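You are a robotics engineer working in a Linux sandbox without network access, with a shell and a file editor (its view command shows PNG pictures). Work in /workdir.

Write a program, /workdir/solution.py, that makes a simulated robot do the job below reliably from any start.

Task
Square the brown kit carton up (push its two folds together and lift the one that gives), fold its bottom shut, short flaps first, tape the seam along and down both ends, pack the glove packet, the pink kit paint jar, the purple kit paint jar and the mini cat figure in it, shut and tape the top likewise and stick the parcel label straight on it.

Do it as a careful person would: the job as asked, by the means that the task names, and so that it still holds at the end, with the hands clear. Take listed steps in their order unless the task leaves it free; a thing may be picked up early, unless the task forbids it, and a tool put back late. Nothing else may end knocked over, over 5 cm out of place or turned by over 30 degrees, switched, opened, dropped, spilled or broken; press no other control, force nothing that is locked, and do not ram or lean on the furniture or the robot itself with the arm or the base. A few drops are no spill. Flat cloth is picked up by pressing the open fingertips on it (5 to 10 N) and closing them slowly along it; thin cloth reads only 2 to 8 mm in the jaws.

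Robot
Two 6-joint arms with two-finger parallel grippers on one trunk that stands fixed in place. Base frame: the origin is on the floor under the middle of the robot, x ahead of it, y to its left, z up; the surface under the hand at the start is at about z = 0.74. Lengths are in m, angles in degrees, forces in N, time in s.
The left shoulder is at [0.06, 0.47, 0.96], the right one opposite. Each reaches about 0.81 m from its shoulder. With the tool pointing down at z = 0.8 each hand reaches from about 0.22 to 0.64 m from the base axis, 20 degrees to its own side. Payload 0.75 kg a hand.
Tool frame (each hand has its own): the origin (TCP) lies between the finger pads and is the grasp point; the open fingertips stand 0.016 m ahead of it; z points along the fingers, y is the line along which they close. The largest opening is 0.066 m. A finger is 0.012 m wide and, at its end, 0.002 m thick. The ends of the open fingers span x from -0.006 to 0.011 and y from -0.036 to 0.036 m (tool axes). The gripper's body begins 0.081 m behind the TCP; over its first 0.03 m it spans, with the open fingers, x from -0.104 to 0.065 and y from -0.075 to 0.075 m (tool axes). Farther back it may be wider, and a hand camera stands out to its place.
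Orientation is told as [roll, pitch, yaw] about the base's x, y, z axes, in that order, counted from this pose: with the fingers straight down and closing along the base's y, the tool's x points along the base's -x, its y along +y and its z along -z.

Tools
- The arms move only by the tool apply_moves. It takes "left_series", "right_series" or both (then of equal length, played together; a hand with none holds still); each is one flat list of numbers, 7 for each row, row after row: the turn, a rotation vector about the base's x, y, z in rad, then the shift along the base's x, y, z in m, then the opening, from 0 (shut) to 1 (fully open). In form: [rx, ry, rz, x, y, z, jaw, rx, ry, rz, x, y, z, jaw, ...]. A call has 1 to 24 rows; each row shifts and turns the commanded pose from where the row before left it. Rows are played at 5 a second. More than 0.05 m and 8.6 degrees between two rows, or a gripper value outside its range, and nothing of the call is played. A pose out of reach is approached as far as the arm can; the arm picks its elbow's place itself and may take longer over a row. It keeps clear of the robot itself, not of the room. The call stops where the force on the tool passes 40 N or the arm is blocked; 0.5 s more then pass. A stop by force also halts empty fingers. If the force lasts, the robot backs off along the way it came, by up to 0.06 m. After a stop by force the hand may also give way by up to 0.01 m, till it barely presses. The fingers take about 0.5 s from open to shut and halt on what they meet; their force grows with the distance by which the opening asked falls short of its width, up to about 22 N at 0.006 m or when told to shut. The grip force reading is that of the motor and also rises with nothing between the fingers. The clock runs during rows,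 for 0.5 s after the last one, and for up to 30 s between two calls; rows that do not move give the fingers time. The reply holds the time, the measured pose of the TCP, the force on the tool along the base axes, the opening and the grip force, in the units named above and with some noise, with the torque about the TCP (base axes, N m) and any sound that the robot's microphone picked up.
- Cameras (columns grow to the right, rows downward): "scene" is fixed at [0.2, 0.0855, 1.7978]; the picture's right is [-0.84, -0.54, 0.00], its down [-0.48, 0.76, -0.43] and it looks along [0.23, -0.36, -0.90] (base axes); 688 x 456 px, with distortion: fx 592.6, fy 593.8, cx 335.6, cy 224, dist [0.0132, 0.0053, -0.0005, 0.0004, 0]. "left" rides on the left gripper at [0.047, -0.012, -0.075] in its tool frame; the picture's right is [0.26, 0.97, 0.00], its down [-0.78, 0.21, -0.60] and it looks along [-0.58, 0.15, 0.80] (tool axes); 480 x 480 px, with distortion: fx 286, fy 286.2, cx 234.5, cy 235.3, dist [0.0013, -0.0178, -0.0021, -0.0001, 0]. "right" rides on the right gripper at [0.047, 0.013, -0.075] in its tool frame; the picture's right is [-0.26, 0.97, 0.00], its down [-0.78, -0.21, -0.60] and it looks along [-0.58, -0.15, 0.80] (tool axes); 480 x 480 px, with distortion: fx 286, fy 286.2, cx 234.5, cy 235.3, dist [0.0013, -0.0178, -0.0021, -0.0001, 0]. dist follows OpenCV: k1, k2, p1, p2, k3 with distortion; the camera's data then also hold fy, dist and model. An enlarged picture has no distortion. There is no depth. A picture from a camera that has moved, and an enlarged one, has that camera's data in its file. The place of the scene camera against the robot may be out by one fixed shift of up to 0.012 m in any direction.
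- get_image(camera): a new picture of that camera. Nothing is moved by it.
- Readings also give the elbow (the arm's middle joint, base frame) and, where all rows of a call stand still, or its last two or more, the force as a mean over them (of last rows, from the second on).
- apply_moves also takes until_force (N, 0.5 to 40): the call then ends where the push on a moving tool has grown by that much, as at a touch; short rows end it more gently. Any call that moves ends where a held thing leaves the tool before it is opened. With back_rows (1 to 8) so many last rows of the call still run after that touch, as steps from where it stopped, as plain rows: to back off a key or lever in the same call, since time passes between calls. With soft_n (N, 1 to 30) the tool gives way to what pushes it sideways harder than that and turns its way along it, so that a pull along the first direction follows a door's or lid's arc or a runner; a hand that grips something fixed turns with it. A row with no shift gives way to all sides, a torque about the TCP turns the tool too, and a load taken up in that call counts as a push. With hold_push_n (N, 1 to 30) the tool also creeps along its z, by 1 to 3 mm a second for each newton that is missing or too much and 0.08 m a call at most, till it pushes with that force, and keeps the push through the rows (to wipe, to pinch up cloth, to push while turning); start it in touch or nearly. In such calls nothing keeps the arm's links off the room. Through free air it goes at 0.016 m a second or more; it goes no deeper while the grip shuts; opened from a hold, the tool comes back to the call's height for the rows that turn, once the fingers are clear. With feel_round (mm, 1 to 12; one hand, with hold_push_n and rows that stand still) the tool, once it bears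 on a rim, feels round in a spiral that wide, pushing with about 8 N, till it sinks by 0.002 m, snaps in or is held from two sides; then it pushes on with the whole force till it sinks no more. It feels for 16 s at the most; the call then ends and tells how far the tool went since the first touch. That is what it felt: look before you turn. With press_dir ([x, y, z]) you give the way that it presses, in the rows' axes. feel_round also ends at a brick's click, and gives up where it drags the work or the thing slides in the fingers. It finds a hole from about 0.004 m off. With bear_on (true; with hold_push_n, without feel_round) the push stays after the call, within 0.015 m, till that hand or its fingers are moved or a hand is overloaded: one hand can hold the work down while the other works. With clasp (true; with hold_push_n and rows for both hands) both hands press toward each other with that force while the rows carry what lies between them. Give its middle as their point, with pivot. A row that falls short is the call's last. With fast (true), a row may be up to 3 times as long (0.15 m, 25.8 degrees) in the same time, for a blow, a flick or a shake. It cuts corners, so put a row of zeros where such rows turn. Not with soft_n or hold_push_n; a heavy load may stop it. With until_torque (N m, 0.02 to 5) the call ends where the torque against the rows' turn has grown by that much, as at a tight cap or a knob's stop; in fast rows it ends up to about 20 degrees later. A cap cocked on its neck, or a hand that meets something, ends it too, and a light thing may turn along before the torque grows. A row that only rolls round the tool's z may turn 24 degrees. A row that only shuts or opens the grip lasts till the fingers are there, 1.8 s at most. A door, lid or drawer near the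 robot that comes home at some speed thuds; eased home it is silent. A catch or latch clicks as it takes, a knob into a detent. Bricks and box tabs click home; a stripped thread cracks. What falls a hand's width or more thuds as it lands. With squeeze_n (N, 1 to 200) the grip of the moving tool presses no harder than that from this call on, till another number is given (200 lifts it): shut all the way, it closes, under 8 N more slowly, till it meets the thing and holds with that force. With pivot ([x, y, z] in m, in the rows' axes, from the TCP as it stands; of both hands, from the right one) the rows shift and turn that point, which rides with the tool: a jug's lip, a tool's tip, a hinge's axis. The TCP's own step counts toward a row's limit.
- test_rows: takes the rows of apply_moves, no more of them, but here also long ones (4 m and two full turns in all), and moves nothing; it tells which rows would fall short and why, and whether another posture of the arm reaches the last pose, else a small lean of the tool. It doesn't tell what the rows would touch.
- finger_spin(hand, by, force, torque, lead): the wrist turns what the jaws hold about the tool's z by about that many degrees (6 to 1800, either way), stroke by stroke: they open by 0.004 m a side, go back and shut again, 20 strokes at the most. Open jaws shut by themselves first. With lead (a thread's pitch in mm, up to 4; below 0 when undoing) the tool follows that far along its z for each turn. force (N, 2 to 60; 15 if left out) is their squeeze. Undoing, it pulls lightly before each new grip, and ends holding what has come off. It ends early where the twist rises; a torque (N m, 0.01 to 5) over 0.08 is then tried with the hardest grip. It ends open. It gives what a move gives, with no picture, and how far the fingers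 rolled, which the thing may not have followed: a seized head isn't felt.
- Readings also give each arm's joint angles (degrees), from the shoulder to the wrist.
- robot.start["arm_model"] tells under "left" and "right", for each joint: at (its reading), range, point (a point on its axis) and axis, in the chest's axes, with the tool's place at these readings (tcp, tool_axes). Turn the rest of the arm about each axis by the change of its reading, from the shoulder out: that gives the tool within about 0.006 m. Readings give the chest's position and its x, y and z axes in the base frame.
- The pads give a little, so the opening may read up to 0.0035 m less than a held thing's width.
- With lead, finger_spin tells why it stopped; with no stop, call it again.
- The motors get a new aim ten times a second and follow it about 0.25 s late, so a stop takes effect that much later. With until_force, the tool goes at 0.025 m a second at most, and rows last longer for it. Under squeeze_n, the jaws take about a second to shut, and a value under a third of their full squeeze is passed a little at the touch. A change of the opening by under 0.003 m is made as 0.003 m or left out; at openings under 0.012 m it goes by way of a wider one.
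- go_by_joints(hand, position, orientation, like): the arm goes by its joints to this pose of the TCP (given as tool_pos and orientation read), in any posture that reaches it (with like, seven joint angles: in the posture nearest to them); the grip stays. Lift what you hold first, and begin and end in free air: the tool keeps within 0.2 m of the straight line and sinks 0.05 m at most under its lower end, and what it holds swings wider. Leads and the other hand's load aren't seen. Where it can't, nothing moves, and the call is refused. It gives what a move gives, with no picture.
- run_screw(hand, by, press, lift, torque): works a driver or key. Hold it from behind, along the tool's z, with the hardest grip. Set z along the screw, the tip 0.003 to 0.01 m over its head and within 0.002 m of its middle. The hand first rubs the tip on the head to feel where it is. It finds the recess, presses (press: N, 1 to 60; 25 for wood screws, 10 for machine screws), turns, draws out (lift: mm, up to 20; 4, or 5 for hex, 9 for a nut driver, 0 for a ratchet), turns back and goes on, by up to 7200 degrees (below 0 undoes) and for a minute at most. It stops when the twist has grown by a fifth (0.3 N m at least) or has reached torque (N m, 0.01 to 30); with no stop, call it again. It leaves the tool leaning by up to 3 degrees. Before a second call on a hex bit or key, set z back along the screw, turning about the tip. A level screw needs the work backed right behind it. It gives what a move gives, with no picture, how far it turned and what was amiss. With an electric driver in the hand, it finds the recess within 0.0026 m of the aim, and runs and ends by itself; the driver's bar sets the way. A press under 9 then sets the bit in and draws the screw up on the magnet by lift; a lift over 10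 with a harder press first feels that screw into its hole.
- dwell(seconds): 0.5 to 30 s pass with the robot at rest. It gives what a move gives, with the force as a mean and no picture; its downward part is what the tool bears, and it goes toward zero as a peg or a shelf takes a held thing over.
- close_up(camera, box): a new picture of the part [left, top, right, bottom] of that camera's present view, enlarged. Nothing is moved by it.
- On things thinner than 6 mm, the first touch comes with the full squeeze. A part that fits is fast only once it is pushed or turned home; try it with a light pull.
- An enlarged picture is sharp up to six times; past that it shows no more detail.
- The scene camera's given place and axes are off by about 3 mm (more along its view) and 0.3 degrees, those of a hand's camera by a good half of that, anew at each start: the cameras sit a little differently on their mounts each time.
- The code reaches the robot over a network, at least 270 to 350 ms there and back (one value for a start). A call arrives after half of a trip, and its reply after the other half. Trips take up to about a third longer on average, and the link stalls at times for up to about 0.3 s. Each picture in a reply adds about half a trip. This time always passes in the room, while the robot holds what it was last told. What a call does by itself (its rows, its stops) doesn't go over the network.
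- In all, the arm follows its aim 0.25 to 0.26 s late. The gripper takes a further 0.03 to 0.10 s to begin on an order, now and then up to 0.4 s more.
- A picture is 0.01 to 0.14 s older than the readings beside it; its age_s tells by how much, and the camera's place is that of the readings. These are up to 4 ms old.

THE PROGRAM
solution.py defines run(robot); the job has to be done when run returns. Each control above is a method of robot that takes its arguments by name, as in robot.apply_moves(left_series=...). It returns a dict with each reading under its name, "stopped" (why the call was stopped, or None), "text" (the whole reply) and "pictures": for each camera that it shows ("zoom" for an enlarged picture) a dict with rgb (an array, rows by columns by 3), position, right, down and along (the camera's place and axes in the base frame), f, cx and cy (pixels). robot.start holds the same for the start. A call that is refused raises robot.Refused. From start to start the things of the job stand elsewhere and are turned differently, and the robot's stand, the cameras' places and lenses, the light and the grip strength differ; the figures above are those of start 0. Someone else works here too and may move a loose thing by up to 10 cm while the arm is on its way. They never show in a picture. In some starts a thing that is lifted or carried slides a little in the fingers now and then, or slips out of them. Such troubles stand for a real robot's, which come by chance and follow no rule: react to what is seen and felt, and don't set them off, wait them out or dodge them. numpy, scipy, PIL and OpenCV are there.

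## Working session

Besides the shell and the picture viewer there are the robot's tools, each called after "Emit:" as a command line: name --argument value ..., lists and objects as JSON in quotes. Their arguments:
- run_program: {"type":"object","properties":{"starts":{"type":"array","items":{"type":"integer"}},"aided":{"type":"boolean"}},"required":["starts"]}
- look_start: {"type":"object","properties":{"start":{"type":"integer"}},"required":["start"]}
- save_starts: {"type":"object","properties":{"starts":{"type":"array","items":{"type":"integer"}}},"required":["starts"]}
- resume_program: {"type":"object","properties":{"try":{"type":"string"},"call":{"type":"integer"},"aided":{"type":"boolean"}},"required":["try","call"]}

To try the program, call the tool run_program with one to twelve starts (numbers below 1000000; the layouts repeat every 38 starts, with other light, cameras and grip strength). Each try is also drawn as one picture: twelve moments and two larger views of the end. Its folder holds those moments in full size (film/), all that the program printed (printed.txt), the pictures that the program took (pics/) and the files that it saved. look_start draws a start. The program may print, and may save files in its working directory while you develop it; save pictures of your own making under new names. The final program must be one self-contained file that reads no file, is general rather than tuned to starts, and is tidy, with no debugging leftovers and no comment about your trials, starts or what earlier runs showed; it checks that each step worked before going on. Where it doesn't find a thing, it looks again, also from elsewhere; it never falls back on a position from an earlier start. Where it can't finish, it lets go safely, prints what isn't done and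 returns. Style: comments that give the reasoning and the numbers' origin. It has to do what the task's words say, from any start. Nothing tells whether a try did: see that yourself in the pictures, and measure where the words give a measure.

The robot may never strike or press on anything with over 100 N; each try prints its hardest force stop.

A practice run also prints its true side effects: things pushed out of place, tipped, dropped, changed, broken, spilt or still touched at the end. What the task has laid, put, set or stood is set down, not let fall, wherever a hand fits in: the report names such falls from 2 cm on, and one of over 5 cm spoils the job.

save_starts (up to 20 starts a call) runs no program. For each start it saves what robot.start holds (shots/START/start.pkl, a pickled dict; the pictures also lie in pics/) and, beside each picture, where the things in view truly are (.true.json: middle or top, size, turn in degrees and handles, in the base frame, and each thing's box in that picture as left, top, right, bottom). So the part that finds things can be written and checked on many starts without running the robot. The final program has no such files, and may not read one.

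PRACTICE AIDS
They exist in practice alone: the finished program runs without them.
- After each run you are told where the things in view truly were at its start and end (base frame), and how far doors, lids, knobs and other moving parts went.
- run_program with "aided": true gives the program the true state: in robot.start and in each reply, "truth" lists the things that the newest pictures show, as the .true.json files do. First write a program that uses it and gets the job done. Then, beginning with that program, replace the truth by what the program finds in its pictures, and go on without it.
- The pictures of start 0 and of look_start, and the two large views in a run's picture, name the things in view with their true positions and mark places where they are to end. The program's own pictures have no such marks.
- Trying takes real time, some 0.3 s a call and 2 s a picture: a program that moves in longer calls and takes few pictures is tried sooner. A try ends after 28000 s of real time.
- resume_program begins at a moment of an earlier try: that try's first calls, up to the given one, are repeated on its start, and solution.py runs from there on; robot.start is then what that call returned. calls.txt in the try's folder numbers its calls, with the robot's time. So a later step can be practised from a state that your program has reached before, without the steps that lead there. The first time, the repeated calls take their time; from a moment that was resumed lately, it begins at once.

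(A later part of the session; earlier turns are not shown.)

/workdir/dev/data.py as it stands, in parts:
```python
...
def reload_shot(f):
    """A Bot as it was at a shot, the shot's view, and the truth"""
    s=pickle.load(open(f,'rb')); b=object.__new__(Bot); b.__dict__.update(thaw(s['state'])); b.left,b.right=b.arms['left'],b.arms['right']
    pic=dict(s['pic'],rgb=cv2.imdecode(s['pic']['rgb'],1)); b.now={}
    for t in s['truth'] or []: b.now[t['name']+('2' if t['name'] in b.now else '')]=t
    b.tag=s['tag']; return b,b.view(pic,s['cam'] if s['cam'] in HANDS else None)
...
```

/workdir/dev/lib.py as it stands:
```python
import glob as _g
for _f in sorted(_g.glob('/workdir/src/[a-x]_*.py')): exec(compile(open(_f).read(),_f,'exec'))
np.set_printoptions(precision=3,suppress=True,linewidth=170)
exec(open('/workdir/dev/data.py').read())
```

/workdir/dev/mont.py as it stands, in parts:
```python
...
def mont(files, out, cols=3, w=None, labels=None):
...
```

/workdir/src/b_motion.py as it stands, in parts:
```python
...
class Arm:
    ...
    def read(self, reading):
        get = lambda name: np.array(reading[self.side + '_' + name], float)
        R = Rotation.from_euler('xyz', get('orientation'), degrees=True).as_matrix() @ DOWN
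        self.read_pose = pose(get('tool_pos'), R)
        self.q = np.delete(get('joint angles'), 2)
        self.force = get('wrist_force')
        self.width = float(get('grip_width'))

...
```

Emit:
run_program --starts '[220,225,4,7,14,26]' --aided true

```text
start 220: the program ran to its end; ended at 448 s after 175 calls; force stops 0; side effects: none; picture: runs/126_start220/film.png
truly, at the start (base frame, m): brown kit carton middle [0.443, -0.301, 0.742], turned -104.0 degrees; glove packet middle [0.321, 0.128, 0.753], turned -11.0 degrees; brown kit carton inside top [0.4, -0.29, 0.818], turned -104.0 degrees; kit paint jar middle [0.33, -0.113, 0.765], turned -42.0 degrees; kit paint jar middle [0.531, 0.176, 0.765], turned -106.0 degrees; mini cat figure middle [0.515, -0.133, 0.778], turned -91.0 degrees; parcel label middle [0.474, 0.006, 0.815], turned -58.0 degrees; brown kit carton back wall middle [0.405, -0.446, 0.751], turned to 178.0 degrees (shut 90.0, open 0.0); brown kit carton back bottom flap middle [0.319, -0.424, 0.751], turned to 0.0 degrees (shut 90.0, open 0.0); brown kit carton front bottom flap middle [0.357, -0.278, 0.742], turned to 0.0 degrees (shut 90.0, open 0.0); brown kit carton left bottom flap middle [0.369, -0.245, 0.748], turned to 0.0 degrees (shut 90.0, open 0.0); brown kit carton left wall middle [0.452, -0.267, 0.748], turned to 2.0 degrees (shut 90.0, open 0.0); brown kit carton right bottom flap middle [0.314, -0.459, 0.744], turned to -0.0 degrees (shut 90.0, open 0.0); brown kit carton right wall middle [0.397, -0.48, 0.744], turned to 2.0 degrees (shut 90.0, open 0.0); brown kit carton back top flap middle [0.491, -0.468, 0.751], turned to 0.0 degrees (shut 90.0, open 0.0); brown kit carton front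 top flap middle [0.529, -0.323, 0.742], turned to 0.0 degrees (shut 90.0, open 0.0)
truly, at the end (base frame, m): brown kit carton middle [0.375, -0.286, 0.742], turned -138.0 degrees; glove packet middle [0.321, 0.128, 0.753], turned -11.0 degrees; brown kit carton inside top [0.346, -0.253, 0.819], turned -138.0 degrees; kit paint jar middle [0.33, -0.113, 0.765], turned -42.0 degrees; kit paint jar middle [0.531, 0.176, 0.765], turned -106.0 degrees; mini cat figure middle [0.515, -0.133, 0.778], turned -91.0 degrees; parcel label middle [0.474, 0.006, 0.815], turned -58.0 degrees; label feeder middle [0.496, 0.02, 0.777], turned -58.0 degrees
truly, parts that move: brown kit carton back wall turns from 90 (shut) to 0 (open) degrees: 178 at the start, 178 to 178 on the way, 178 at the end; brown kit carton back bottom flap turns from 90 (shut) to 0 (open) degrees: 0 at the start, 0 to 0 on the way, 0 at the end; brown kit carton front bottom flap turns from 90 (shut) to 0 (open) degrees: 0 at the start, 0 to 0 on the way, 0 at the end; brown kit carton left bottom flap turns from 90 (shut) to 0 (open) degrees: 0 at the start, 0 to 0 on the way, 0 at the end; brown kit carton left wall turns from 90 (shut) to 0 (open) degrees: 2 at the start, 2 to 2 on the way, 2 at the end; brown kit carton right bottom flap turns from 90 (shut) to 0 (open) degrees: -0 at the start, -0 to -0 on the way, 0 at the end; brown kit carton right wall turns from 90 (shut) to 0 (open) degrees: 2 at the start, 2 to 2 on the way, 2 at the end; brown kit carton back top flap turns from 90 (shut) to 0 (open) degrees: 0 at the start, 0 to 0.5 on the way, 0.5 at the end

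start 225: the program crashed; ended at 583 s after 259 calls; force stops 0; side effects: none; picture: runs/126_start225/film.png
truly, at the start (base frame, m): brown kit carton middle [0.474, -0.105, 0.742], turned -90.0 degrees; glove packet middle [0.44, 0.348, 0.753], turned 91.0 degrees; brown kit carton inside top [0.429, -0.105, 0.818], turned -90.0 degrees; kit paint jar middle [0.566, 0.042, 0.765], turned 7.0 degrees; kit paint jar middle [0.497, 0.235, 0.765], turned 35.0 degrees; mini cat figure middle [0.352, 0.304, 0.778], turned -99.0 degrees; parcel label middle [0.594, 0.195, 0.815], turned -90.0 degrees; brown kit carton left bottom flap middle [0.389, -0.07, 0.748], turned to 0.0 degrees (shut 90.0, open 0.0); brown kit carton front bottom flap middle [0.385, -0.105, 0.742], turned to 0.0 degrees (shut 90.0, open 0.0); brown kit carton back bottom flap middle [0.385, -0.255, 0.751], turned to 0.0 degrees (shut 90.0, open 0.0); brown kit carton left wall middle [0.474, -0.07, 0.748], turned to 2.0 degrees (shut 90.0, open 0.0); brown kit carton back wall middle [0.474, -0.255, 0.751], turned to 178.0 degrees (shut 90.0, open 0.0); brown kit carton left top flap middle [0.559, -0.07, 0.748], turned to 0.0 degrees (shut 90.0, open 0.0); brown kit carton front top flap middle [0.563, -0.105, 0.742], turned to 0.0 degrees (shut 90.0, open 0.0); label feeder middle [0.62, 0.195, 0.777], turned -90.0 degrees
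truly, at the end (base frame, m): brown kit carton middle [0.474, -0.105, 0.742], turned -90.0 degrees; glove packet middle [0.44, 0.348, 0.753], turned 91.0 degrees; brown kit carton inside top [0.43, -0.104, 0.818], turned -90.0 degrees; kit paint jar middle [0.566, 0.042, 0.765], turned 7.0 degrees; kit paint jar middle [0.497, 0.235, 0.765], turned 35.0 degrees; parcel label middle [0.594, 0.195, 0.815], turned -90.0 degrees; red tape gun middle [0.503, -0.527, 0.769], turned 13.0 degrees; brown kit carton right wall middle [0.474, -0.29, 0.744], turned to 2.0 degrees (shut 90.0, open 0.0); brown kit carton right top flap middle [0.559, -0.29, 0.744], turned to -0.0 degrees (shut 90.0, open 0.0); brown kit carton back wall middle [0.474, -0.255, 0.751], turned to 178.0 degrees (shut 90.0, open 0.0); brown kit carton back bottom flap middle [0.385, -0.254, 0.751], turned to 0.0 degrees (shut 90.0, open 0.0); brown kit carton back top flap middle [0.563, -0.255, 0.751], turned to 0.0 degrees (shut 90.0, open 0.0); label feeder middle [0.62, 0.195, 0.777], turned -90.0 degrees
truly, parts that move: brown kit carton left bottom flap turns from 90 (shut) to 0 (open) degrees: 0 at the start, 0 to 0 on the way, 0 at the end; brown kit carton front bottom flap turns from 90 (shut) to 0 (open) degrees: 0 at the start, 0 to 0 on the way, 0 at the end; brown kit carton back bottom flap turns from 90 (shut) to 0 (open) degrees: 0 at the start, 0 to 0 on the way, 0 at the end; brown kit carton left wall turns from 90 (shut) to 0 (open) degrees: 2 at the start, 2 to 2 on the way, 2 at the end; brown kit carton back wall turns from 90 (shut) to 0 (open) degrees: 178 at the start, 178 to 178 on the way, 178 at the end; brown kit carton left top flap turns from 90 (shut) to 0 (open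) degrees: 0 at the start, 0 to 0 on the way, 0 at the end; brown kit carton front top flap turns from 90 (shut) to 0 (open) degrees: 0 at the start, 0 to 0 on the way, 0 at the end; brown kit carton back top flap turns from 90 (shut) to 0 (open) degrees: 0 at the start, 0 to 0 on the way, 0 at the end
Traceback (most recent call last):
  File "solution.py", line 2859, in run
    b.withdraw(); b.move_gun(b.gun_home); log(b.n,'BACK')
                  ~~~~~~~~~~^^^^^^^^^^^^
  File "solution.py", line 1986, in move_gun
    self.gun_home = self.gun_grip(place, [GUN_HOLD])[0]
                    ~~~~~~~~~~~~~^^^^^^^^^^^^^^^^^^^
  File "solution.py", line 1862, in gun_grip
    places = [turned(place, Z, turn, at(place, GUN_HOLD[:3, 3])) for turn in sorted(range(-12, 13), key=abs)]
                                     ~~^^^^^^^^^^^^^^^^^^^^^^^^
  File "solution.py", line 80, in at
    return np.asarray(p, float) @ T[:3, :3].T + T[:3, 3]
                                  ~^^^^^^^^
TypeError: 'NoneType' object is not subscriptable

start 4: the program ran to its end; ended at 1507 s after 677 calls; force stops 0; side effects: none; picture: runs/126_start4/film.png
truly, at the start (base frame, m): glove packet middle [0.406, 0.068, 0.753], turned -18.0 degrees; brown kit carton inside top [0.427, -0.156, 0.818], turned -118.0 degrees; kit paint jar middle [0.506, 0.037, 0.765], turned -179.0 degrees; kit paint jar middle [0.345, 0.178, 0.765], turned 126.0 degrees; mini cat figure middle [0.316, 0.018, 0.778], turned 3.0 degrees; parcel label middle [0.479, 0.243, 0.815], turned -89.0 degrees; label feeder middle [0.505, 0.243, 0.777], turned -89.0 degrees; brown kit carton left bottom flap middle [0.408, -0.106, 0.748], turned to 0.0 degrees (shut 90.0, open 0.0); brown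 kit carton front bottom flap middle [0.388, -0.136, 0.742], turned to 0.0 degrees (shut 90.0, open 0.0); brown kit carton back bottom flap middle [0.319, -0.268, 0.751], turned to 0.0 degrees (shut 90.0, open 0.0); brown kit carton left wall middle [0.483, -0.146, 0.748], turned to 2.0 degrees (shut 90.0, open 0.0); brown kit carton back wall middle [0.397, -0.31, 0.751], turned to 178.0 degrees (shut 90.0, open 0.0); brown kit carton left top flap middle [0.558, -0.185, 0.748], turned to 0.0 degrees (shut 90.0, open 0.0); brown kit carton front top flap middle [0.545, -0.218, 0.742], turned to 0.0 degrees (shut 90.0, open 0.0); brown kit carton back top flap middle [0.476, -0.351, 0.751], turned to 0.0 degrees (shut 90.0, open 0.0)
truly, at the end (base frame, m): glove packet middle [0.406, 0.068, 0.753], turned -18.0 degrees; brown kit carton inside top [0.449, -0.15, 0.818], turned -141.0 degrees; kit paint jar middle [0.506, 0.037, 0.765], turned -179.0 degrees; kit paint jar middle [0.345, 0.178, 0.765], turned 126.0 degrees; mini cat figure middle [0.316, 0.018, 0.778], turned 3.0 degrees; parcel label middle [0.479, 0.243, 0.815], turned -89.0 degrees; red tape gun middle [0.304, -0.864, 0.789], turned -65.0 degrees; label feeder middle [0.505, 0.243, 0.777], turned -89.0 degrees; brown kit carton back top flap middle [0.416, -0.348, 0.751], turned to 0.2 degrees (shut 90.0, open 0.0)
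truly, parts that move: brown kit carton left bottom flap turns from 90 (shut) to 0 (open) degrees: 0 at the start, 0 to 0 on the way, 0 at the end; brown kit carton front bottom flap turns from 90 (shut) to 0 (open) degrees: 0 at the start, 0 to 0 on the way, 0 at the end; brown kit carton back bottom flap turns from 90 (shut) to 0 (open) degrees: 0 at the start, 0 to 0 on the way, 0 at the end; brown kit carton left wall turns from 90 (shut) to 0 (open) degrees: 2 at the start, 2 to 2 on the way, 2 at the end; brown kit carton back wall turns from 90 (shut) to 0 (open) degrees: 178 at the start, 178 to 178 on the way, 178 at the end; brown kit carton left top flap turns from 90 (shut) to 0 (open) degrees: 0 at the start, 0 to 0 on the way, 0 at the end; brown kit carton front top flap turns from 90 (shut) to 0 (open) degrees: 0 at the start, 0 to 0 on the way, 0 at the end; brown kit carton back top flap turns from 90 (shut) to 0 (open) degrees: 0 at the start, 0 to 0.2 on the way, 0.2 at the end

start 7: the program crashed; ended at 527 s after 220 calls; force stops 0; side effects: none; picture: runs/126_start7/film.png
truly, at the start (base frame, m): brown kit carton middle [0.417, -0.251, 0.742], turned -78.0 degrees; glove packet middle [0.494, -0.038, 0.753], turned 94.0 degrees; brown kit carton inside top [0.374, -0.26, 0.818], turned -78.0 degrees; kit paint jar middle [0.52, 0.164, 0.765], turned -27.0 degrees; kit paint jar middle [0.619, -0.094, 0.765], turned -123.0 degrees; mini cat figure middle [0.375, 0.024, 0.778], turned 122.0 degrees; parcel label middle [0.617, 0.068, 0.815], turned -84.0 degrees; brown kit carton left wall middle [0.41, -0.217, 0.748], turned to 2.0 degrees (shut 90.0, open 0.0); brown kit carton left bottom flap middle [0.327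, -0.234, 0.748], turned to 0.0 degrees (shut 90.0, open 0.0); brown kit carton front bottom flap middle [0.33, -0.269, 0.742], turned to 0.0 degrees (shut 90.0, open 0.0); brown kit carton back wall middle [0.448, -0.398, 0.751], turned to 178.0 degrees (shut 90.0, open 0.0); brown kit carton back bottom flap middle [0.361, -0.416, 0.751], turned to 0.0 degrees (shut 90.0, open 0.0); brown kit carton left top flap middle [0.493, -0.199, 0.748], turned to 0.0 degrees (shut 90.0, open 0.0); brown kit carton front top flap middle [0.504, -0.233, 0.742], turned to 0.0 degrees (shut 90.0, open 0.0); brown kit carton back top flap middle [0.535, -0.38, 0.751], turned to 0.0 degrees (shut 90.0, open 0.0); red tape gun middle [0.487, -0.636, 0.769], turned -10.0 degrees
truly, at the end (base frame, m): brown kit carton middle [0.381, -0.235, 0.742], turned -131.0 degrees; glove packet middle [0.494, -0.038, 0.753], turned 94.0 degrees; brown kit carton inside top [0.347, -0.206, 0.818], turned -131.0 degrees; kit paint jar middle [0.52, 0.164, 0.765], turned -27.0 degrees; kit paint jar middle [0.619, -0.094, 0.765], turned -123.0 degrees; mini cat figure middle [0.375, 0.024, 0.778], turned 122.0 degrees; parcel label middle [0.617, 0.068, 0.815], turned -84.0 degrees; red tape gun middle [0.491, -0.636, 0.769], turned -6.0 degrees; brown kit carton right top flap middle [0.324, -0.431, 0.744], turned to -0.0 degrees (shut 90.0, open 0.0); brown kit carton back top flap middle [0.35, -0.407, 0.751], turned to 0.4 degrees (shut 90.0, open 0.0); brown kit carton back wall middle [0.283, -0.348, 0.751], turned to 178.0 degrees (shut 90.0, open 0.0); brown kit carton front top flap middle [0.448, -0.293, 0.742], turned to 0.0 degrees (shut 90.0, open 0.0); brown kit carton left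 top flap middle [0.468, -0.264, 0.748], turned to 0.0 degrees (shut 90.0, open 0.0); brown kit carton back bottom flap middle [0.216, -0.29, 0.751], turned to 0.0 degrees (shut 90.0, open 0.0)
truly, parts that move: brown kit carton left wall turns from 90 (shut) to 0 (open) degrees: 2 at the start, 2 to 2 on the way, 2 at the end; brown kit carton left bottom flap turns from 90 (shut) to 0 (open) degrees: 0 at the start, 0 to 0 on the way, 0 at the end; brown kit carton front bottom flap turns from 90 (shut) to 0 (open) degrees: 0 at the start, 0 to 0 on the way, -0 at the end; brown kit carton back wall turns from 90 (shut) to 0 (open) degrees: 178 at the start, 178 to 178 on the way, 178 at the end; brown kit carton back bottom flap turns from 90 (shut) to 0 (open) degrees: 0 at the start, 0 to 0 on the way, 0 at the end; brown kit carton left top flap turns from 90 (shut) to 0 (open) degrees: 0 at the start, 0 to 0 on the way, 0 at the end; brown kit carton front top flap turns from 90 (shut) to 0 (open) degrees: 0 at the start, 0 to 0 on the way, 0 at the end; brown kit carton back top flap turns from 90 (shut) to 0 (open) degrees: 0 at the start, 0 to 0.4 on the way, 0.4 at the end
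Traceback (most recent call last):
  File "solution.py", line 2859, in run
    b.withdraw(); b.move_gun(b.gun_home); log(b.n,'BACK')
                  ~~~~~~~~~~^^^^^^^^^^^^
  File "solution.py", line 1986, in move_gun
    self.gun_home = self.gun_grip(place, [GUN_HOLD])[0]
                    ~~~~~~~~~~~~~^^^^^^^^^^^^^^^^^^^
  File "solution.py", line 1862, in gun_grip
    places = [turned(place, Z, turn, at(place, GUN_HOLD[:3, 3])) for turn in sorted(range(-12, 13), key=abs)]
                                     ~~^^^^^^^^^^^^^^^^^^^^^^^^
  File "solution.py", line 80, in at
    return np.asarray(p, float) @ T[:3, :3].T + T[:3, 3]
                                  ~^^^^^^^^
TypeError: 'NoneType' object is not subscriptable

start 14: the program crashed; ended at 576 s after 243 calls; force stops 0; side effects: none; picture: runs/126_start14/film.png
truly, at the start (base frame, m): brown kit carton middle [0.474, -0.205, 0.742], turned -90.0 degrees; glove packet middle [0.331, -0.039, 0.753], turned 128.0 degrees; brown kit carton inside top [0.429, -0.205, 0.818], turned -90.0 degrees; kit paint jar middle [0.524, -0.02, 0.765], turned -102.0 degrees; kit paint jar middle [0.45, 0.169, 0.765], turned 29.0 degrees; mini cat figure middle [0.309, 0.1, 0.778], turned 25.0 degrees; parcel label middle [0.594, 0.095, 0.815], turned -90.0 degrees; brown kit carton left bottom flap middle [0.389, -0.17, 0.748], turned to 0.0 degrees (shut 90.0, open 0.0); brown kit carton front bottom flap middle [0.385, -0.205, 0.742], turned to 0.0 degrees (shut 90.0, open 0.0); label feeder middle [0.62, 0.095, 0.777], turned -90.0 degrees; brown kit carton left wall middle [0.474, -0.17, 0.748], turned to 2.0 degrees (shut 90.0, open 0.0); brown kit carton back bottom flap middle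 [0.385, -0.355, 0.751], turned to 0.0 degrees (shut 90.0, open 0.0); brown kit carton right bottom flap middle [0.389, -0.39, 0.744], turned to -0.0 degrees (shut 90.0, open 0.0); brown kit carton left top flap middle [0.559, -0.17, 0.748], turned to 0.0 degrees (shut 90.0, open 0.0); brown kit carton back wall middle [0.474, -0.355, 0.751], turned to 178.0 degrees (shut 90.0, open 0.0); brown kit carton front top flap middle [0.563, -0.205, 0.742], turned to 0.0 degrees (shut 90.0, open 0.0)
truly, at the end (base frame, m): brown kit carton middle [0.476, -0.208, 0.742], turned -140.0 degrees; glove packet middle [0.331, -0.039, 0.753], turned 128.0 degrees; brown kit carton inside top [0.447, -0.174, 0.818], turned -140.0 degrees; kit paint jar middle [0.524, -0.02, 0.765], turned -102.0 degrees; kit paint jar middle [0.45, 0.169, 0.765], turned 29.0 degrees; mini cat figure middle [0.309, 0.1, 0.778], turned 25.0 degrees; parcel label middle [0.594, 0.095, 0.815], turned -90.0 degrees; red tape gun middle [0.492, -0.631, 0.769], turned 22.0 degrees; brown kit carton right top flap middle [0.389, -0.392, 0.744], turned to -0.0 degrees (shut 90.0, open 0.0); brown kit carton back top flap middle [0.418, -0.372, 0.751], turned to 0.4 degrees (shut 90.0, open 0.0); brown kit carton right wall middle [0.334, -0.327, 0.744], turned to 2.0 degrees (shut 90.0, open 0.0); brown kit carton back wall middle [0.361, -0.304, 0.751], turned to 178.0 degrees (shut 90.0, open 0.0); brown kit carton front top flap middle [0.533, -0.276, 0.742], turned to 0.0 degrees (shut 90.0, open 0.0); brown kit carton right bottom flap middle [0.28, -0.261, 0.744], turned to -0.0 degrees (shut 90.0, open 0.0); brown kit carton left top flap middle [0.557, -0.25, 0.748], turned to 0.0 degrees (shut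 90.0, open 0.0)
truly, parts that move: brown kit carton left bottom flap turns from 90 (shut) to 0 (open) degrees: 0 at the start, 0 to 0 on the way, 0 at the end; brown kit carton front bottom flap turns from 90 (shut) to 0 (open) degrees: 0 at the start, 0 to 0 on the way, 0 at the end; brown kit carton left wall turns from 90 (shut) to 0 (open) degrees: 2 at the start, 2 to 2 on the way, 2 at the end; brown kit carton back bottom flap turns from 90 (shut) to 0 (open) degrees: 0 at the start, 0 to 0 on the way, 0 at the end; brown kit carton right bottom flap turns from 90 (shut) to 0 (open) degrees: -0 at the start, -0 to -0 on the way, -0 at the end; brown kit carton left top flap turns from 90 (shut) to 0 (open) degrees: 0 at the start, 0 to 0 on the way, 0 at the end; brown kit carton back wall turns from 90 (shut) to 0 (open) degrees: 178 at the start, 178 to 178 on the way, 178 at the end; brown kit carton front top flap turns from 90 (shut) to 0 (open) degrees: 0 at the start, 0 to 0 on the way, 0 at the end
Traceback (most recent call last):
  File "solution.py", line 2859, in run
    b.withdraw(); b.move_gun(b.gun_home); log(b.n,'BACK')
                  ~~~~~~~~~~^^^^^^^^^^^^
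  File "solution.py", line 1986, in move_gun
    self.gun_home = self.gun_grip(place, [GUN_HOLD])[0]
                    ~~~~~~~~~~~~~^^^^^^^^^^^^^^^^^^^
  File "solution.py", line 1862, in gun_grip
    places = [turned(place, Z, turn, at(place, GUN_HOLD[:3, 3])) for turn in sorted(range(-12, 13), key=abs)]
                                     ~~^^^^^^^^^^^^^^^^^^^^^^^^
  File "solution.py", line 80, in at
    return np.asarray(p, float) @ T[:3, :3].T + T[:3, 3]
                                  ~^^^^^^^^
TypeError: 'NoneType' object is not subscriptable

start 26: the program ran to its end; ended at 610 s after 253 calls; force stops 0; side effects: none; picture: runs/126_start26/film.png
truly, at the start (base frame, m): brown kit carton middle [0.446, -0.204, 0.742], turned -93.0 degrees; glove packet middle [0.394, 0.276, 0.753], turned 160.0 degrees; brown kit carton inside top [0.402, -0.202, 0.818], turned -93.0 degrees; kit paint jar middle [0.289, 0.208, 0.765], turned -54.0 degrees; kit paint jar middle [0.497, 0.002, 0.765], turned -1.0 degrees; mini cat figure middle [0.414, -0.057, 0.778], turned 25.0 degrees; parcel label middle [0.544, 0.145, 0.815], turned -90.0 degrees; brown kit carton left bottom flap middle [0.363, -0.165, 0.748], turned to 0.0 degrees (shut 90.0, open 0.0); brown kit carton front bottom flap middle [0.357, -0.2, 0.742], turned to 0.0 degrees (shut 90.0, open 0.0); brown kit carton back bottom flap middle [0.351, -0.35, 0.751], turned to 0.0 degrees (shut 90.0, open 0.0); brown kit carton left wall middle [0.448, -0.169, 0.748], turned to 2.0 degrees (shut 90.0, open 0.0); brown kit carton back wall middle [0.44, -0.354, 0.751], turned to 178.0 degrees (shut 90.0, open 0.0); label feeder middle [0.57, 0.145, 0.777], turned -90.0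 degrees; brown kit carton left top flap middle [0.533, -0.173, 0.748], turned to 0.0 degrees (shut 90.0, open 0.0); brown kit carton front top flap middle [0.535, -0.208, 0.742], turned to 0.0 degrees (shut 90.0, open 0.0); brown kit carton back top flap middle [0.528, -0.358, 0.751], turned to 0.0 degrees (shut 90.0, open 0.0)
truly, at the end (base frame, m): brown kit carton middle [0.437, -0.213, 0.742], turned -133.0 degrees; glove packet middle [0.394, 0.276, 0.753], turned 160.0 degrees; brown kit carton inside top [0.404, -0.183, 0.818], turned -133.0 degrees; kit paint jar middle [0.289, 0.208, 0.765], turned -54.0 degrees; kit paint jar middle [0.497, 0.002, 0.765], turned -1.0 degrees; mini cat figure middle [0.43, -0.041, 0.778], turned 27.0 degrees; parcel label middle [0.544, 0.145, 0.815], turned -90.0 degrees; brown kit carton right wall middle [0.312, -0.349, 0.744], turned to 2.0 degrees (shut 90.0, open 0.0); brown kit carton back wall middle [0.336, -0.323, 0.751], turned to 178.0 degrees (shut 90.0, open 0.0); brown kit carton back top flap middle [0.401, -0.383, 0.751], turned to 0.5 degrees (shut 90.0, open 0.0); brown kit carton back bottom flap middle [0.27, -0.263, 0.751], turned to 0.0 degrees (shut 90.0, open 0.0); brown kit carton front top flap middle [0.503, -0.273, 0.742], turned to 0.0 degrees (shut 90.0, open 0.0); brown kit carton front bottom flap middle [0.372, -0.153, 0.742], turned to 0.0 degrees (shut 90.0, open 0.0); brown kit carton left wall middle [0.461, -0.187, 0.748], turned to 2.0 degrees (shut 90.0, open 0.0); label feeder middle [0.57, 0.145, 0.777], turned -90.0 degrees; brown kit carton left top flap middle [0.524, -0.244, 0.748], turned to 0.0 degrees (shut 90.0, open 0.0)
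truly, parts that move: brown kit carton left bottom flap turns from 90 (shut) to 0 (open) degrees: 0 at the start, 0 to 0 on the way, 0 at the end; brown kit carton front bottom flap turns from 90 (shut) to 0 (open) degrees: 0 at the start, 0 to 0 on the way, 0 at the end; brown kit carton back bottom flap turns from 90 (shut) to 0 (open) degrees: 0 at the start, 0 to 0 on the way, 0 at the end; brown kit carton left wall turns from 90 (shut) to 0 (open) degrees: 2 at the start, 2 to 2 on the way, 2 at the end; brown kit carton back wall turns from 90 (shut) to 0 (open) degrees: 178 at the start, 178 to 178 on the way, 178 at the end; brown kit carton left top flap turns from 90 (shut) to 0 (open) degrees: 0 at the start, 0 to 0 on the way, 0 at the end; brown kit carton front top flap turns from 90 (shut) to 0 (open) degrees: 0 at the start, 0 to 0 on the way, 0 at the end; brown kit carton back top flap turns from 90 (shut) to 0 (open) degrees: 0 at the start, 0 to 0.5 on the way, 0.5 at the end
```

```bash
cd /workdir; for s in 220 225 7 14 26; do echo == $s; grep -v '^ *File\|^    \|^Trace\|^$' runs/126_start$s/log.txt | cut -c1-170 | head -42; done
```

```text
== 220
flat [472, -190, 740] h-104.1 a2.0 gauge [0, 0, 0] 0.0 edges 0.228 0.368 labe[1, 3, 0] tape? pink[2, 3] purp[1, 2] glov[1, 0, 0] cat [1, 3, 1]
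49   mv True [376, -784, 1072] [2, 1, -7] 21.8 ([344, -784, 926], -147.0, 95)
55   mv True [312, -572, 769] [2, -2, 2] 22.6 ([455, -534, 776], 22.0, 172)
69 AGAIN tape gun [458, -542, 767] 15 [0.0, 0.0, -1.0] true None
69 best move_gun>insist>take_gun>turn_gun_over right [-15.0, 10.0] 2
76   mv True [333, -559, 1070] [2, 3, -7] 21.8 ([336, -576, 923], -177.0, 88)
81   mv True [306, -572, 770] [1, -3, 1] 22.2 ([443, -575, 773], -7.0, 6)
94 AGAIN tape gun [445, -572, 769] -6 [0.0, 0.0, 1.0] true None
98 check tape ok [-2, 5, 1]
123 move_gun none
trouble the carton is not to be seen as it should stand Traceback (most recent call last):
<run_path>.Trouble: the carton is not to be seen as it should stand
136 !!  ['the right upper arm leant on something, up to 17 N'] travel
137 !!  ['the right upper arm leant on something, up to 18 N'] travel
141 DROP -1 0.02 [457, -607, 914]
155 AGAIN tape gun [483, -603, 786] 37 [0.1, 1.0, 0.0] true None
155 tip
170 AGAIN tape gun [414, -458, 767] -10 [0.0, 0.0, -1.0] true None
170 RETRY Trying again, as the right hand has no room. <lambda>>take_gun>turn_gun_over>best>best
175 move_gun none
trouble the carton is not to be seen as it should stand lf.return_gun()), lambda: self.gun_home is None, 'the tape gun cannot be moved')
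<run_path>.Trouble: the carton is not to be seen as it should stand
trouble the right hand has no room ^^^^^^^^^^^^^^^^^^^^^^^^^^^^^^^^^
<run_path>.Trouble: the right hand has no room
== 225
flat [469, 9, 740] h-89.4 a2.0 gauge [-4, 4, 0] 0.6 edges 0.272 0.520 labe[1, -1, 0] tape[0, 1, 2] pink[1, -1] purp[2, 0] glov[2, -1, 0] cat ?
49   mv True [369, -562, 1077] [1, 0, -2] 22.0 ([358, -547, 934], 175.0, 94)
54   mv True [307, -539, 767] [2, 1, 0] 22.4 ([445, -523, 767], 14.0, 176)
68 AGAIN tape gun [394, -532, 786] -6 [0.1, 1.0, 0.0] true ([439, -513, 767], 13.0, 175)
68 tip
85 AGAIN tape gun [426, -503, 767] 12 [0.0, 0.0, -1.0] true ([432, -501, 767], 11.0, 175)
92   mv True [297, -510, 1077] [-1, 4, 0] 22.0 ([296, -530, 929], -166.0, 84)
97   mv True [309, -571, 771] [3, -2, 2] 22.0 ([446, -573, 773], -7.0, 6)
110 AGAIN tape gun [446, -572, 769] -5 [0.0, 0.0, 1.0] true ([444, -574, 769], -7.0, 0)
115 check tape ok [2, 4, 1]
134 move_gun [469,9] h-89.4 a2.0
134 BACK
138 check tape ok [1, 4, 1]
151 DROP -1 0 [457, -607, 894]
165 AGAIN tape gun [475, -602, 786] 31 [0.1, 1.0, 0.0] true ([487, -589, 827], 27.0, 90)
165 tip
182 AGAIN tape gun [416, -438, 767] -16 [0.0, 0.0, -1.0] true ([427, -446, 767], -19.0, 176)
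189   mv True [295, -387, 1075] [-1, 2, -2] 22.0 ([285, -401, 921], 139.0, 86)
194   mv True [308, -572, 770] [3, -3, 1] 22.0 ([452, -573, 773], -7.0, 6)
207 AGAIN tape gun [451, -573, 769] -5 [0.0, 0.0, 1.0] true ([450, -574, 769], -7.0, 0)
211 check tape ok [2, 4, 1]
232 move_gun [471,10] h-89.7 a2.0
232 BACK
236 check tape ok [0, 5, 2]
246 DROP 1 0.02 [434, -593, 868]
251 !!  row 8 (right ): the held thing left the tool withdraw>return_gun>travel
== 7
120 AGAIN cat figure [385, 24, 778] 120 [0.0, 0.0, 1.0] true ([375, 24, 778], 122.0, 0)
flat [407, -140, 740] h-78.1 a2.0 gauge [12, 3, 0] 0.1 edges 0.288 0.420 labe[-1, -1, 0] tape[0, 1, 3] pink[-1, -2] purp[0, -1] glov[0, -1, 0] cat [-2, -4, -2]
129   mv True [375, -633, 1073] [2, 0, -6] 21.8 ([381, -617, 925], 148.0, 91)
134   mv True [310, -552, 771] [3, -1, 4] 21.8 ([451, -529, 773], 16.0, 174)
147 AGAIN tape gun [449, -531, 767] 20 [0.0, 0.0, -1.0] true ([453, -534, 770], 19.0, 174)
154   mv True [328, -559, 1075] [5, 3, -2] 21.8 ([343, -569, 930], -172.0, 89)
159   mv True [309, -571, 773] [4, -2, 4] 22.2 ([443, -571, 773], -7.0, 6)
172 AGAIN tape gun [444, -573, 769] -6 [0.0, 0.0, 1.0] true ([441, -573, 769], -7.0, 0)
192 move_gun [465,-149] h-130.8 a2.0 ERR[1,0],1.3 moved[58,-9],-53
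192 BACK
207 DROP 1 0.02 [434, -593, 868]
212 !!  row 5 (right ): the held thing left the tool withdraw>return_gun>travel
== 14
120 AGAIN cat figure [306, 98, 778] 15 [0.0, 0.0, 1.0] true ([309, 100, 778], 25.0, 0)
flat [471, -93, 740] h-89.6 a2.0 gauge [0, 0, 0] 0.0 edges 0.272 0.420 labe[-4, 3, 0] tape[-1, 4, 4] pink[-3, 2] purp[-3, 2] glov[-3, 1, 0] cat [-3, -2, -10]
128   mv True [368, -670, 1078] [-1, -1, -1] 21.8 ([361, -655, 929], 180.0, 94)
133   mv True [308, -539, 771] [2, 1, 4] 22.3 ([452, -525, 768], 13.0, 176)
146 AGAIN tape gun [382, -543, 786] -10 [0.1, 1.0, 0.0] true ([452, -525, 768], 13.0, 176)
146 tip
163 AGAIN tape gun [445, -519, 767] 14 [0.0, 0.0, -1.0] true ([452, -525, 768], 13.0, 176)
169   mv True [318, -537, 1075] [0, -1, -2] 21.8 ([322, -555, 925], -159.0, 88)
174   mv True [306, -572, 771] [1, -2, 2] 22.3 ([445, -575, 773], -8.0, 6)
187 AGAIN tape gun [445, -574, 769] -6 [0.0, 0.0, 1.0] true ([443, -576, 769], -8.0, 0)
214 move_gun none
214 BACK
226 DROP 1 0.02 [434, -593, 868]
240 !!  row 3 (right ): the held thing left the tool withdraw>return_gun>shift
== 26
52 AGAIN cat figure [407, -55, 778] 30 [0.0, 0.0, 1.0] true ([414, -57, 778], 25.0, 0)
flat [445, -92, 740] h-92.2 a2.0 gauge [-6, 2, 0] 0.3 edges 0.220 0.468 labe[2, -1, 0] tape[0, 1, 3] pink[3, 0] purp[1, -1] glov[3, -1, 0] cat [-1, 0, 5]
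61   mv True [317, -619, 1078] [0, 0, -1] 22.0 ([316, -602, 934], -139.0, 91)
66   mv True [311, -554, 769] [4, 1, 2] 22.0 ([448, -531, 768], 16.0, 176)
79 AGAIN tape gun [443, -534, 767] 15 [0.0, 0.0, -1.0] true ([448, -531, 768], 16.0, 176)
86   mv True [313, -554, 1073] [-2, -1, -4] 22.0 ([327, -566, 927], 14.0, 91)
91   mv True [309, -571, 769] [3, -2, 0] 22.0 ([445, -569, 773], -7.0, 6)
104 AGAIN tape gun [444, -569, 769] -5 [0.0, 0.0, 1.0] true ([443, -568, 769], -6.0, 0)
128 move_gun [506,-129] h-132.2 a2.0 moved[60,-37],-40
128 BACK
142 DROP 1 0.02 [434, -593, 868]
147 !!  row 13 (right ): the held thing left the tool withdraw>return_gun>travel
trouble the tape gun has slipped out of the fingers Traceback (most recent call last):
<run_path>.Trouble: the tape gun has slipped out of the fingers
162 AGAIN tape gun [450, -547, 769] 27 [0.0, 0.0, 1.0] true ([449, -547, 769], 26.0, 0)
178 DROP -1 0 [457, -607, 894]
192 AGAIN tape gun [473, -599, 786] 26 [0.1, 1.0, 0.0] true ([385, -640, 789], 26.0, 90)
192 tip
207 AGAIN tape gun [395, -640, 787] 65 [0.3, -0.9, 0.0] true ([396, -633, 789], 67.0, 90)
207 tip
221 AGAIN tape gun [459, -676, 787] 42 [0.3, -0.9, 0.0] true ([451, -662, 789], 51.0, 90)
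221 tip
238 AGAIN tape gun [523, -739, 787] 40 [0.3, -0.9, 0.0] true None
238 tip
250 AGAIN tape gun [672, -822, 769] -179 [0.0, 0.0, 1.0] true None
250 RETRY Trying again, as the right hand cannot reach [ 0.72 -0.81  0.83]. <lambda>>take_gun>lift_gun>travel>travel
251 move_gun [506,-129] h-132.2 a2.0
251 RETRY Trying again, as the right hand cannot reach [ 0.72 -0.81  0.83]. <lambda>>take_gun>lift_gun>travel>travel
252 move_gun [506,-129] h-132.2 a2.0
252 RETRY Trying again, as the right hand cannot reach [ 0.72 -0.81  0.83]. <lambda>>take_gun>lift_gun>travel>travel
253 move_gun [506,-129] h-132.2 a2.0
trouble the tape gun cannot be moved Traceback (most recent call last):
<run_path>.Trouble: the tape gun cannot be moved
```

```bash
cd /workdir && cat > /tmp/g3.py <<'EOF'
exec(open('/workdir/dev/lib.py').read())
ims=[]
for run,a,b_ in (('126_start225',55,68),('126_start225',152,165),('126_start26',179,192),('126_start26',193,207)):
    fs=[f for f in sorted(glob.glob(f'runs/{run}/shot_*.pkl')) if a<int(f[-8:-4])<=b_]
    for f in fs[:4]:
        b,v=reload_shot(f); ims.append(v.rgb); t=b.now.get('red tape gun'); print(f[-17:],t and (t['centre'],t['yaw'],t['tilt'],t.get('handles'),t.get('foot_top_z')))
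    ims+=[ims[-1]*0]*(4-len(fs[:4]))
mont(ims,4,400)
EOF
python3 /tmp/g3.py; grep -E 'AGAIN|DROP|BACK|trouble' runs/126_start4/log.txt | cut -c1-130 | head -40
```

```text
225/shot_0059.pkl ([0.441, -0.523, 0.767], 14.0, 176, [[0.347, -0.529, 0.761]], [0.727, 0.808])
225/shot_0061.pkl ([0.441, -0.523, 0.767], 14.0, 176, [[0.346, -0.528, 0.761]], [0.728, 0.807])
225/shot_0063.pkl ([0.44, -0.52, 0.767], 13.0, 175, [[0.345, -0.525, 0.761]], [0.725, 0.809])
225/shot_0065.pkl ([0.439, -0.519, 0.767], 13.0, 175, [[0.345, -0.523, 0.761]], [0.725, 0.81])
225/shot_0156.pkl ([0.484, -0.594, 0.827], 26.0, 90, [[0.44, -0.616, 0.908]], [0.671, 0.983])
225/shot_0158.pkl ([0.484, -0.594, 0.827], 26.0, 90, [[0.44, -0.616, 0.908]], [0.671, 0.983])
225/shot_0160.pkl ([0.48, -0.597, 0.826], 27.0, 90, [[0.431, -0.621, 0.904]], [0.674, 0.979])
225/shot_0162.pkl ([0.485, -0.594, 0.827], 27.0, 90, [[0.441, -0.616, 0.908]], [0.671, 0.983])
t26/shot_0183.pkl ([0.491, -0.59, 0.827], 23.0, 90, [[0.446, -0.61, 0.908]], [0.671, 0.983])
t26/shot_0185.pkl ([0.491, -0.59, 0.827], 23.0, 90, [[0.446, -0.61, 0.908]], [0.671, 0.983])
t26/shot_0187.pkl ([0.486, -0.592, 0.826], 23.0, 90, [[0.437, -0.614, 0.905]], [0.674, 0.979])
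t26/shot_0189.pkl ([0.491, -0.59, 0.827], 23.0, 90, [[0.446, -0.61, 0.908]], [0.671, 0.983])
t26/shot_0198.pkl ([0.399, -0.635, 0.789], 67.0, 90, [[0.362, -0.721, 0.772]], [0.676, 0.903])
t26/shot_0200.pkl ([0.399, -0.635, 0.789], 67.0, 90, [[0.362, -0.721, 0.772]], [0.676, 0.903])
t26/shot_0202.pkl ([0.399, -0.635, 0.789], 67.0, 90, [[0.362, -0.721, 0.772]], [0.676, 0.903])
t26/shot_0204.pkl ([0.399, -0.635, 0.789], 67.0, 90, [[0.362, -0.721, 0.772]], [0.676, 0.903])
67 AGAIN tape gun [396, -533, 786] -7 [0.1, 1.0, 0.0] true ([447, -512, 767], 14.0, 176)
84 AGAIN tape gun [434, -507, 767] 10 [0.0, 0.0, -1.0] true ([441, -504, 767], 12.0, 176)
109 AGAIN tape gun [445, -573, 769] -6 [0.0, 0.0, 1.0] true ([445, -573, 769], -7.0, 0)
132 BACK
148 DROP -1 0 [457, -607, 894]
162 AGAIN tape gun [394, -610, 787] 17 [0.3, -0.9, 0.0] true ([378, -619, 789], 16.0, 90)
177 AGAIN tape gun [386, -667, 787] -3 [0.3, -0.9, 0.0] true ([387, -662, 789], -2.0, 90)
192 AGAIN tape gun [378, -726, 787] -19 [0.3, -0.9, 0.0] true ([379, -722, 789], -19.0, 90)
207 AGAIN tape gun [356, -777, 787] -34 [0.3, -0.9, 0.0] true ([358, -774, 789], -35.0, 90)
222 AGAIN tape gun [332, -815, 787] -48 [0.3, -0.9, 0.0] true None
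237 AGAIN tape gun [274, -815, 786] -58 [0.1, 1.0, 0.0] true None
252 AGAIN tape gun [296, -818, 786] -60 [0.1, 1.0, 0.0] true None
266 AGAIN tape gun [363, -808, 787] -52 [0.3, -0.9, 0.0] true None
280 AGAIN tape gun [307, -813, 786] -58 [0.1, 1.0, 0.0] true None
295 AGAIN tape gun [372, -799, 786] -57 [0.1, 1.0, 0.0] true None
310 AGAIN tape gun [429, -766, 787] -41 [0.3, -0.9, 0.0] true None
326 AGAIN tape gun [394, -807, 787] -47 [0.3, -0.9, 0.0] true None
340 AGAIN tape gun [337, -810, 787] -63 [0.3, -0.9, 0.0] true None
422 AGAIN tape gun [257, -783, 769] -98 [0.0, 0.0, 1.0] true None
511 AGAIN tape gun [274, -779, 769] -66 [0.0, 0.0, 1.0] true None
trouble the tape gun cannot be moved Traceback (most recent call last):
    b.withdraw(); b.move_gun(b.gun_home); log(b.n,'BACK')
trouble the tape gun cannot be picked up Traceback (most recent call last):
```

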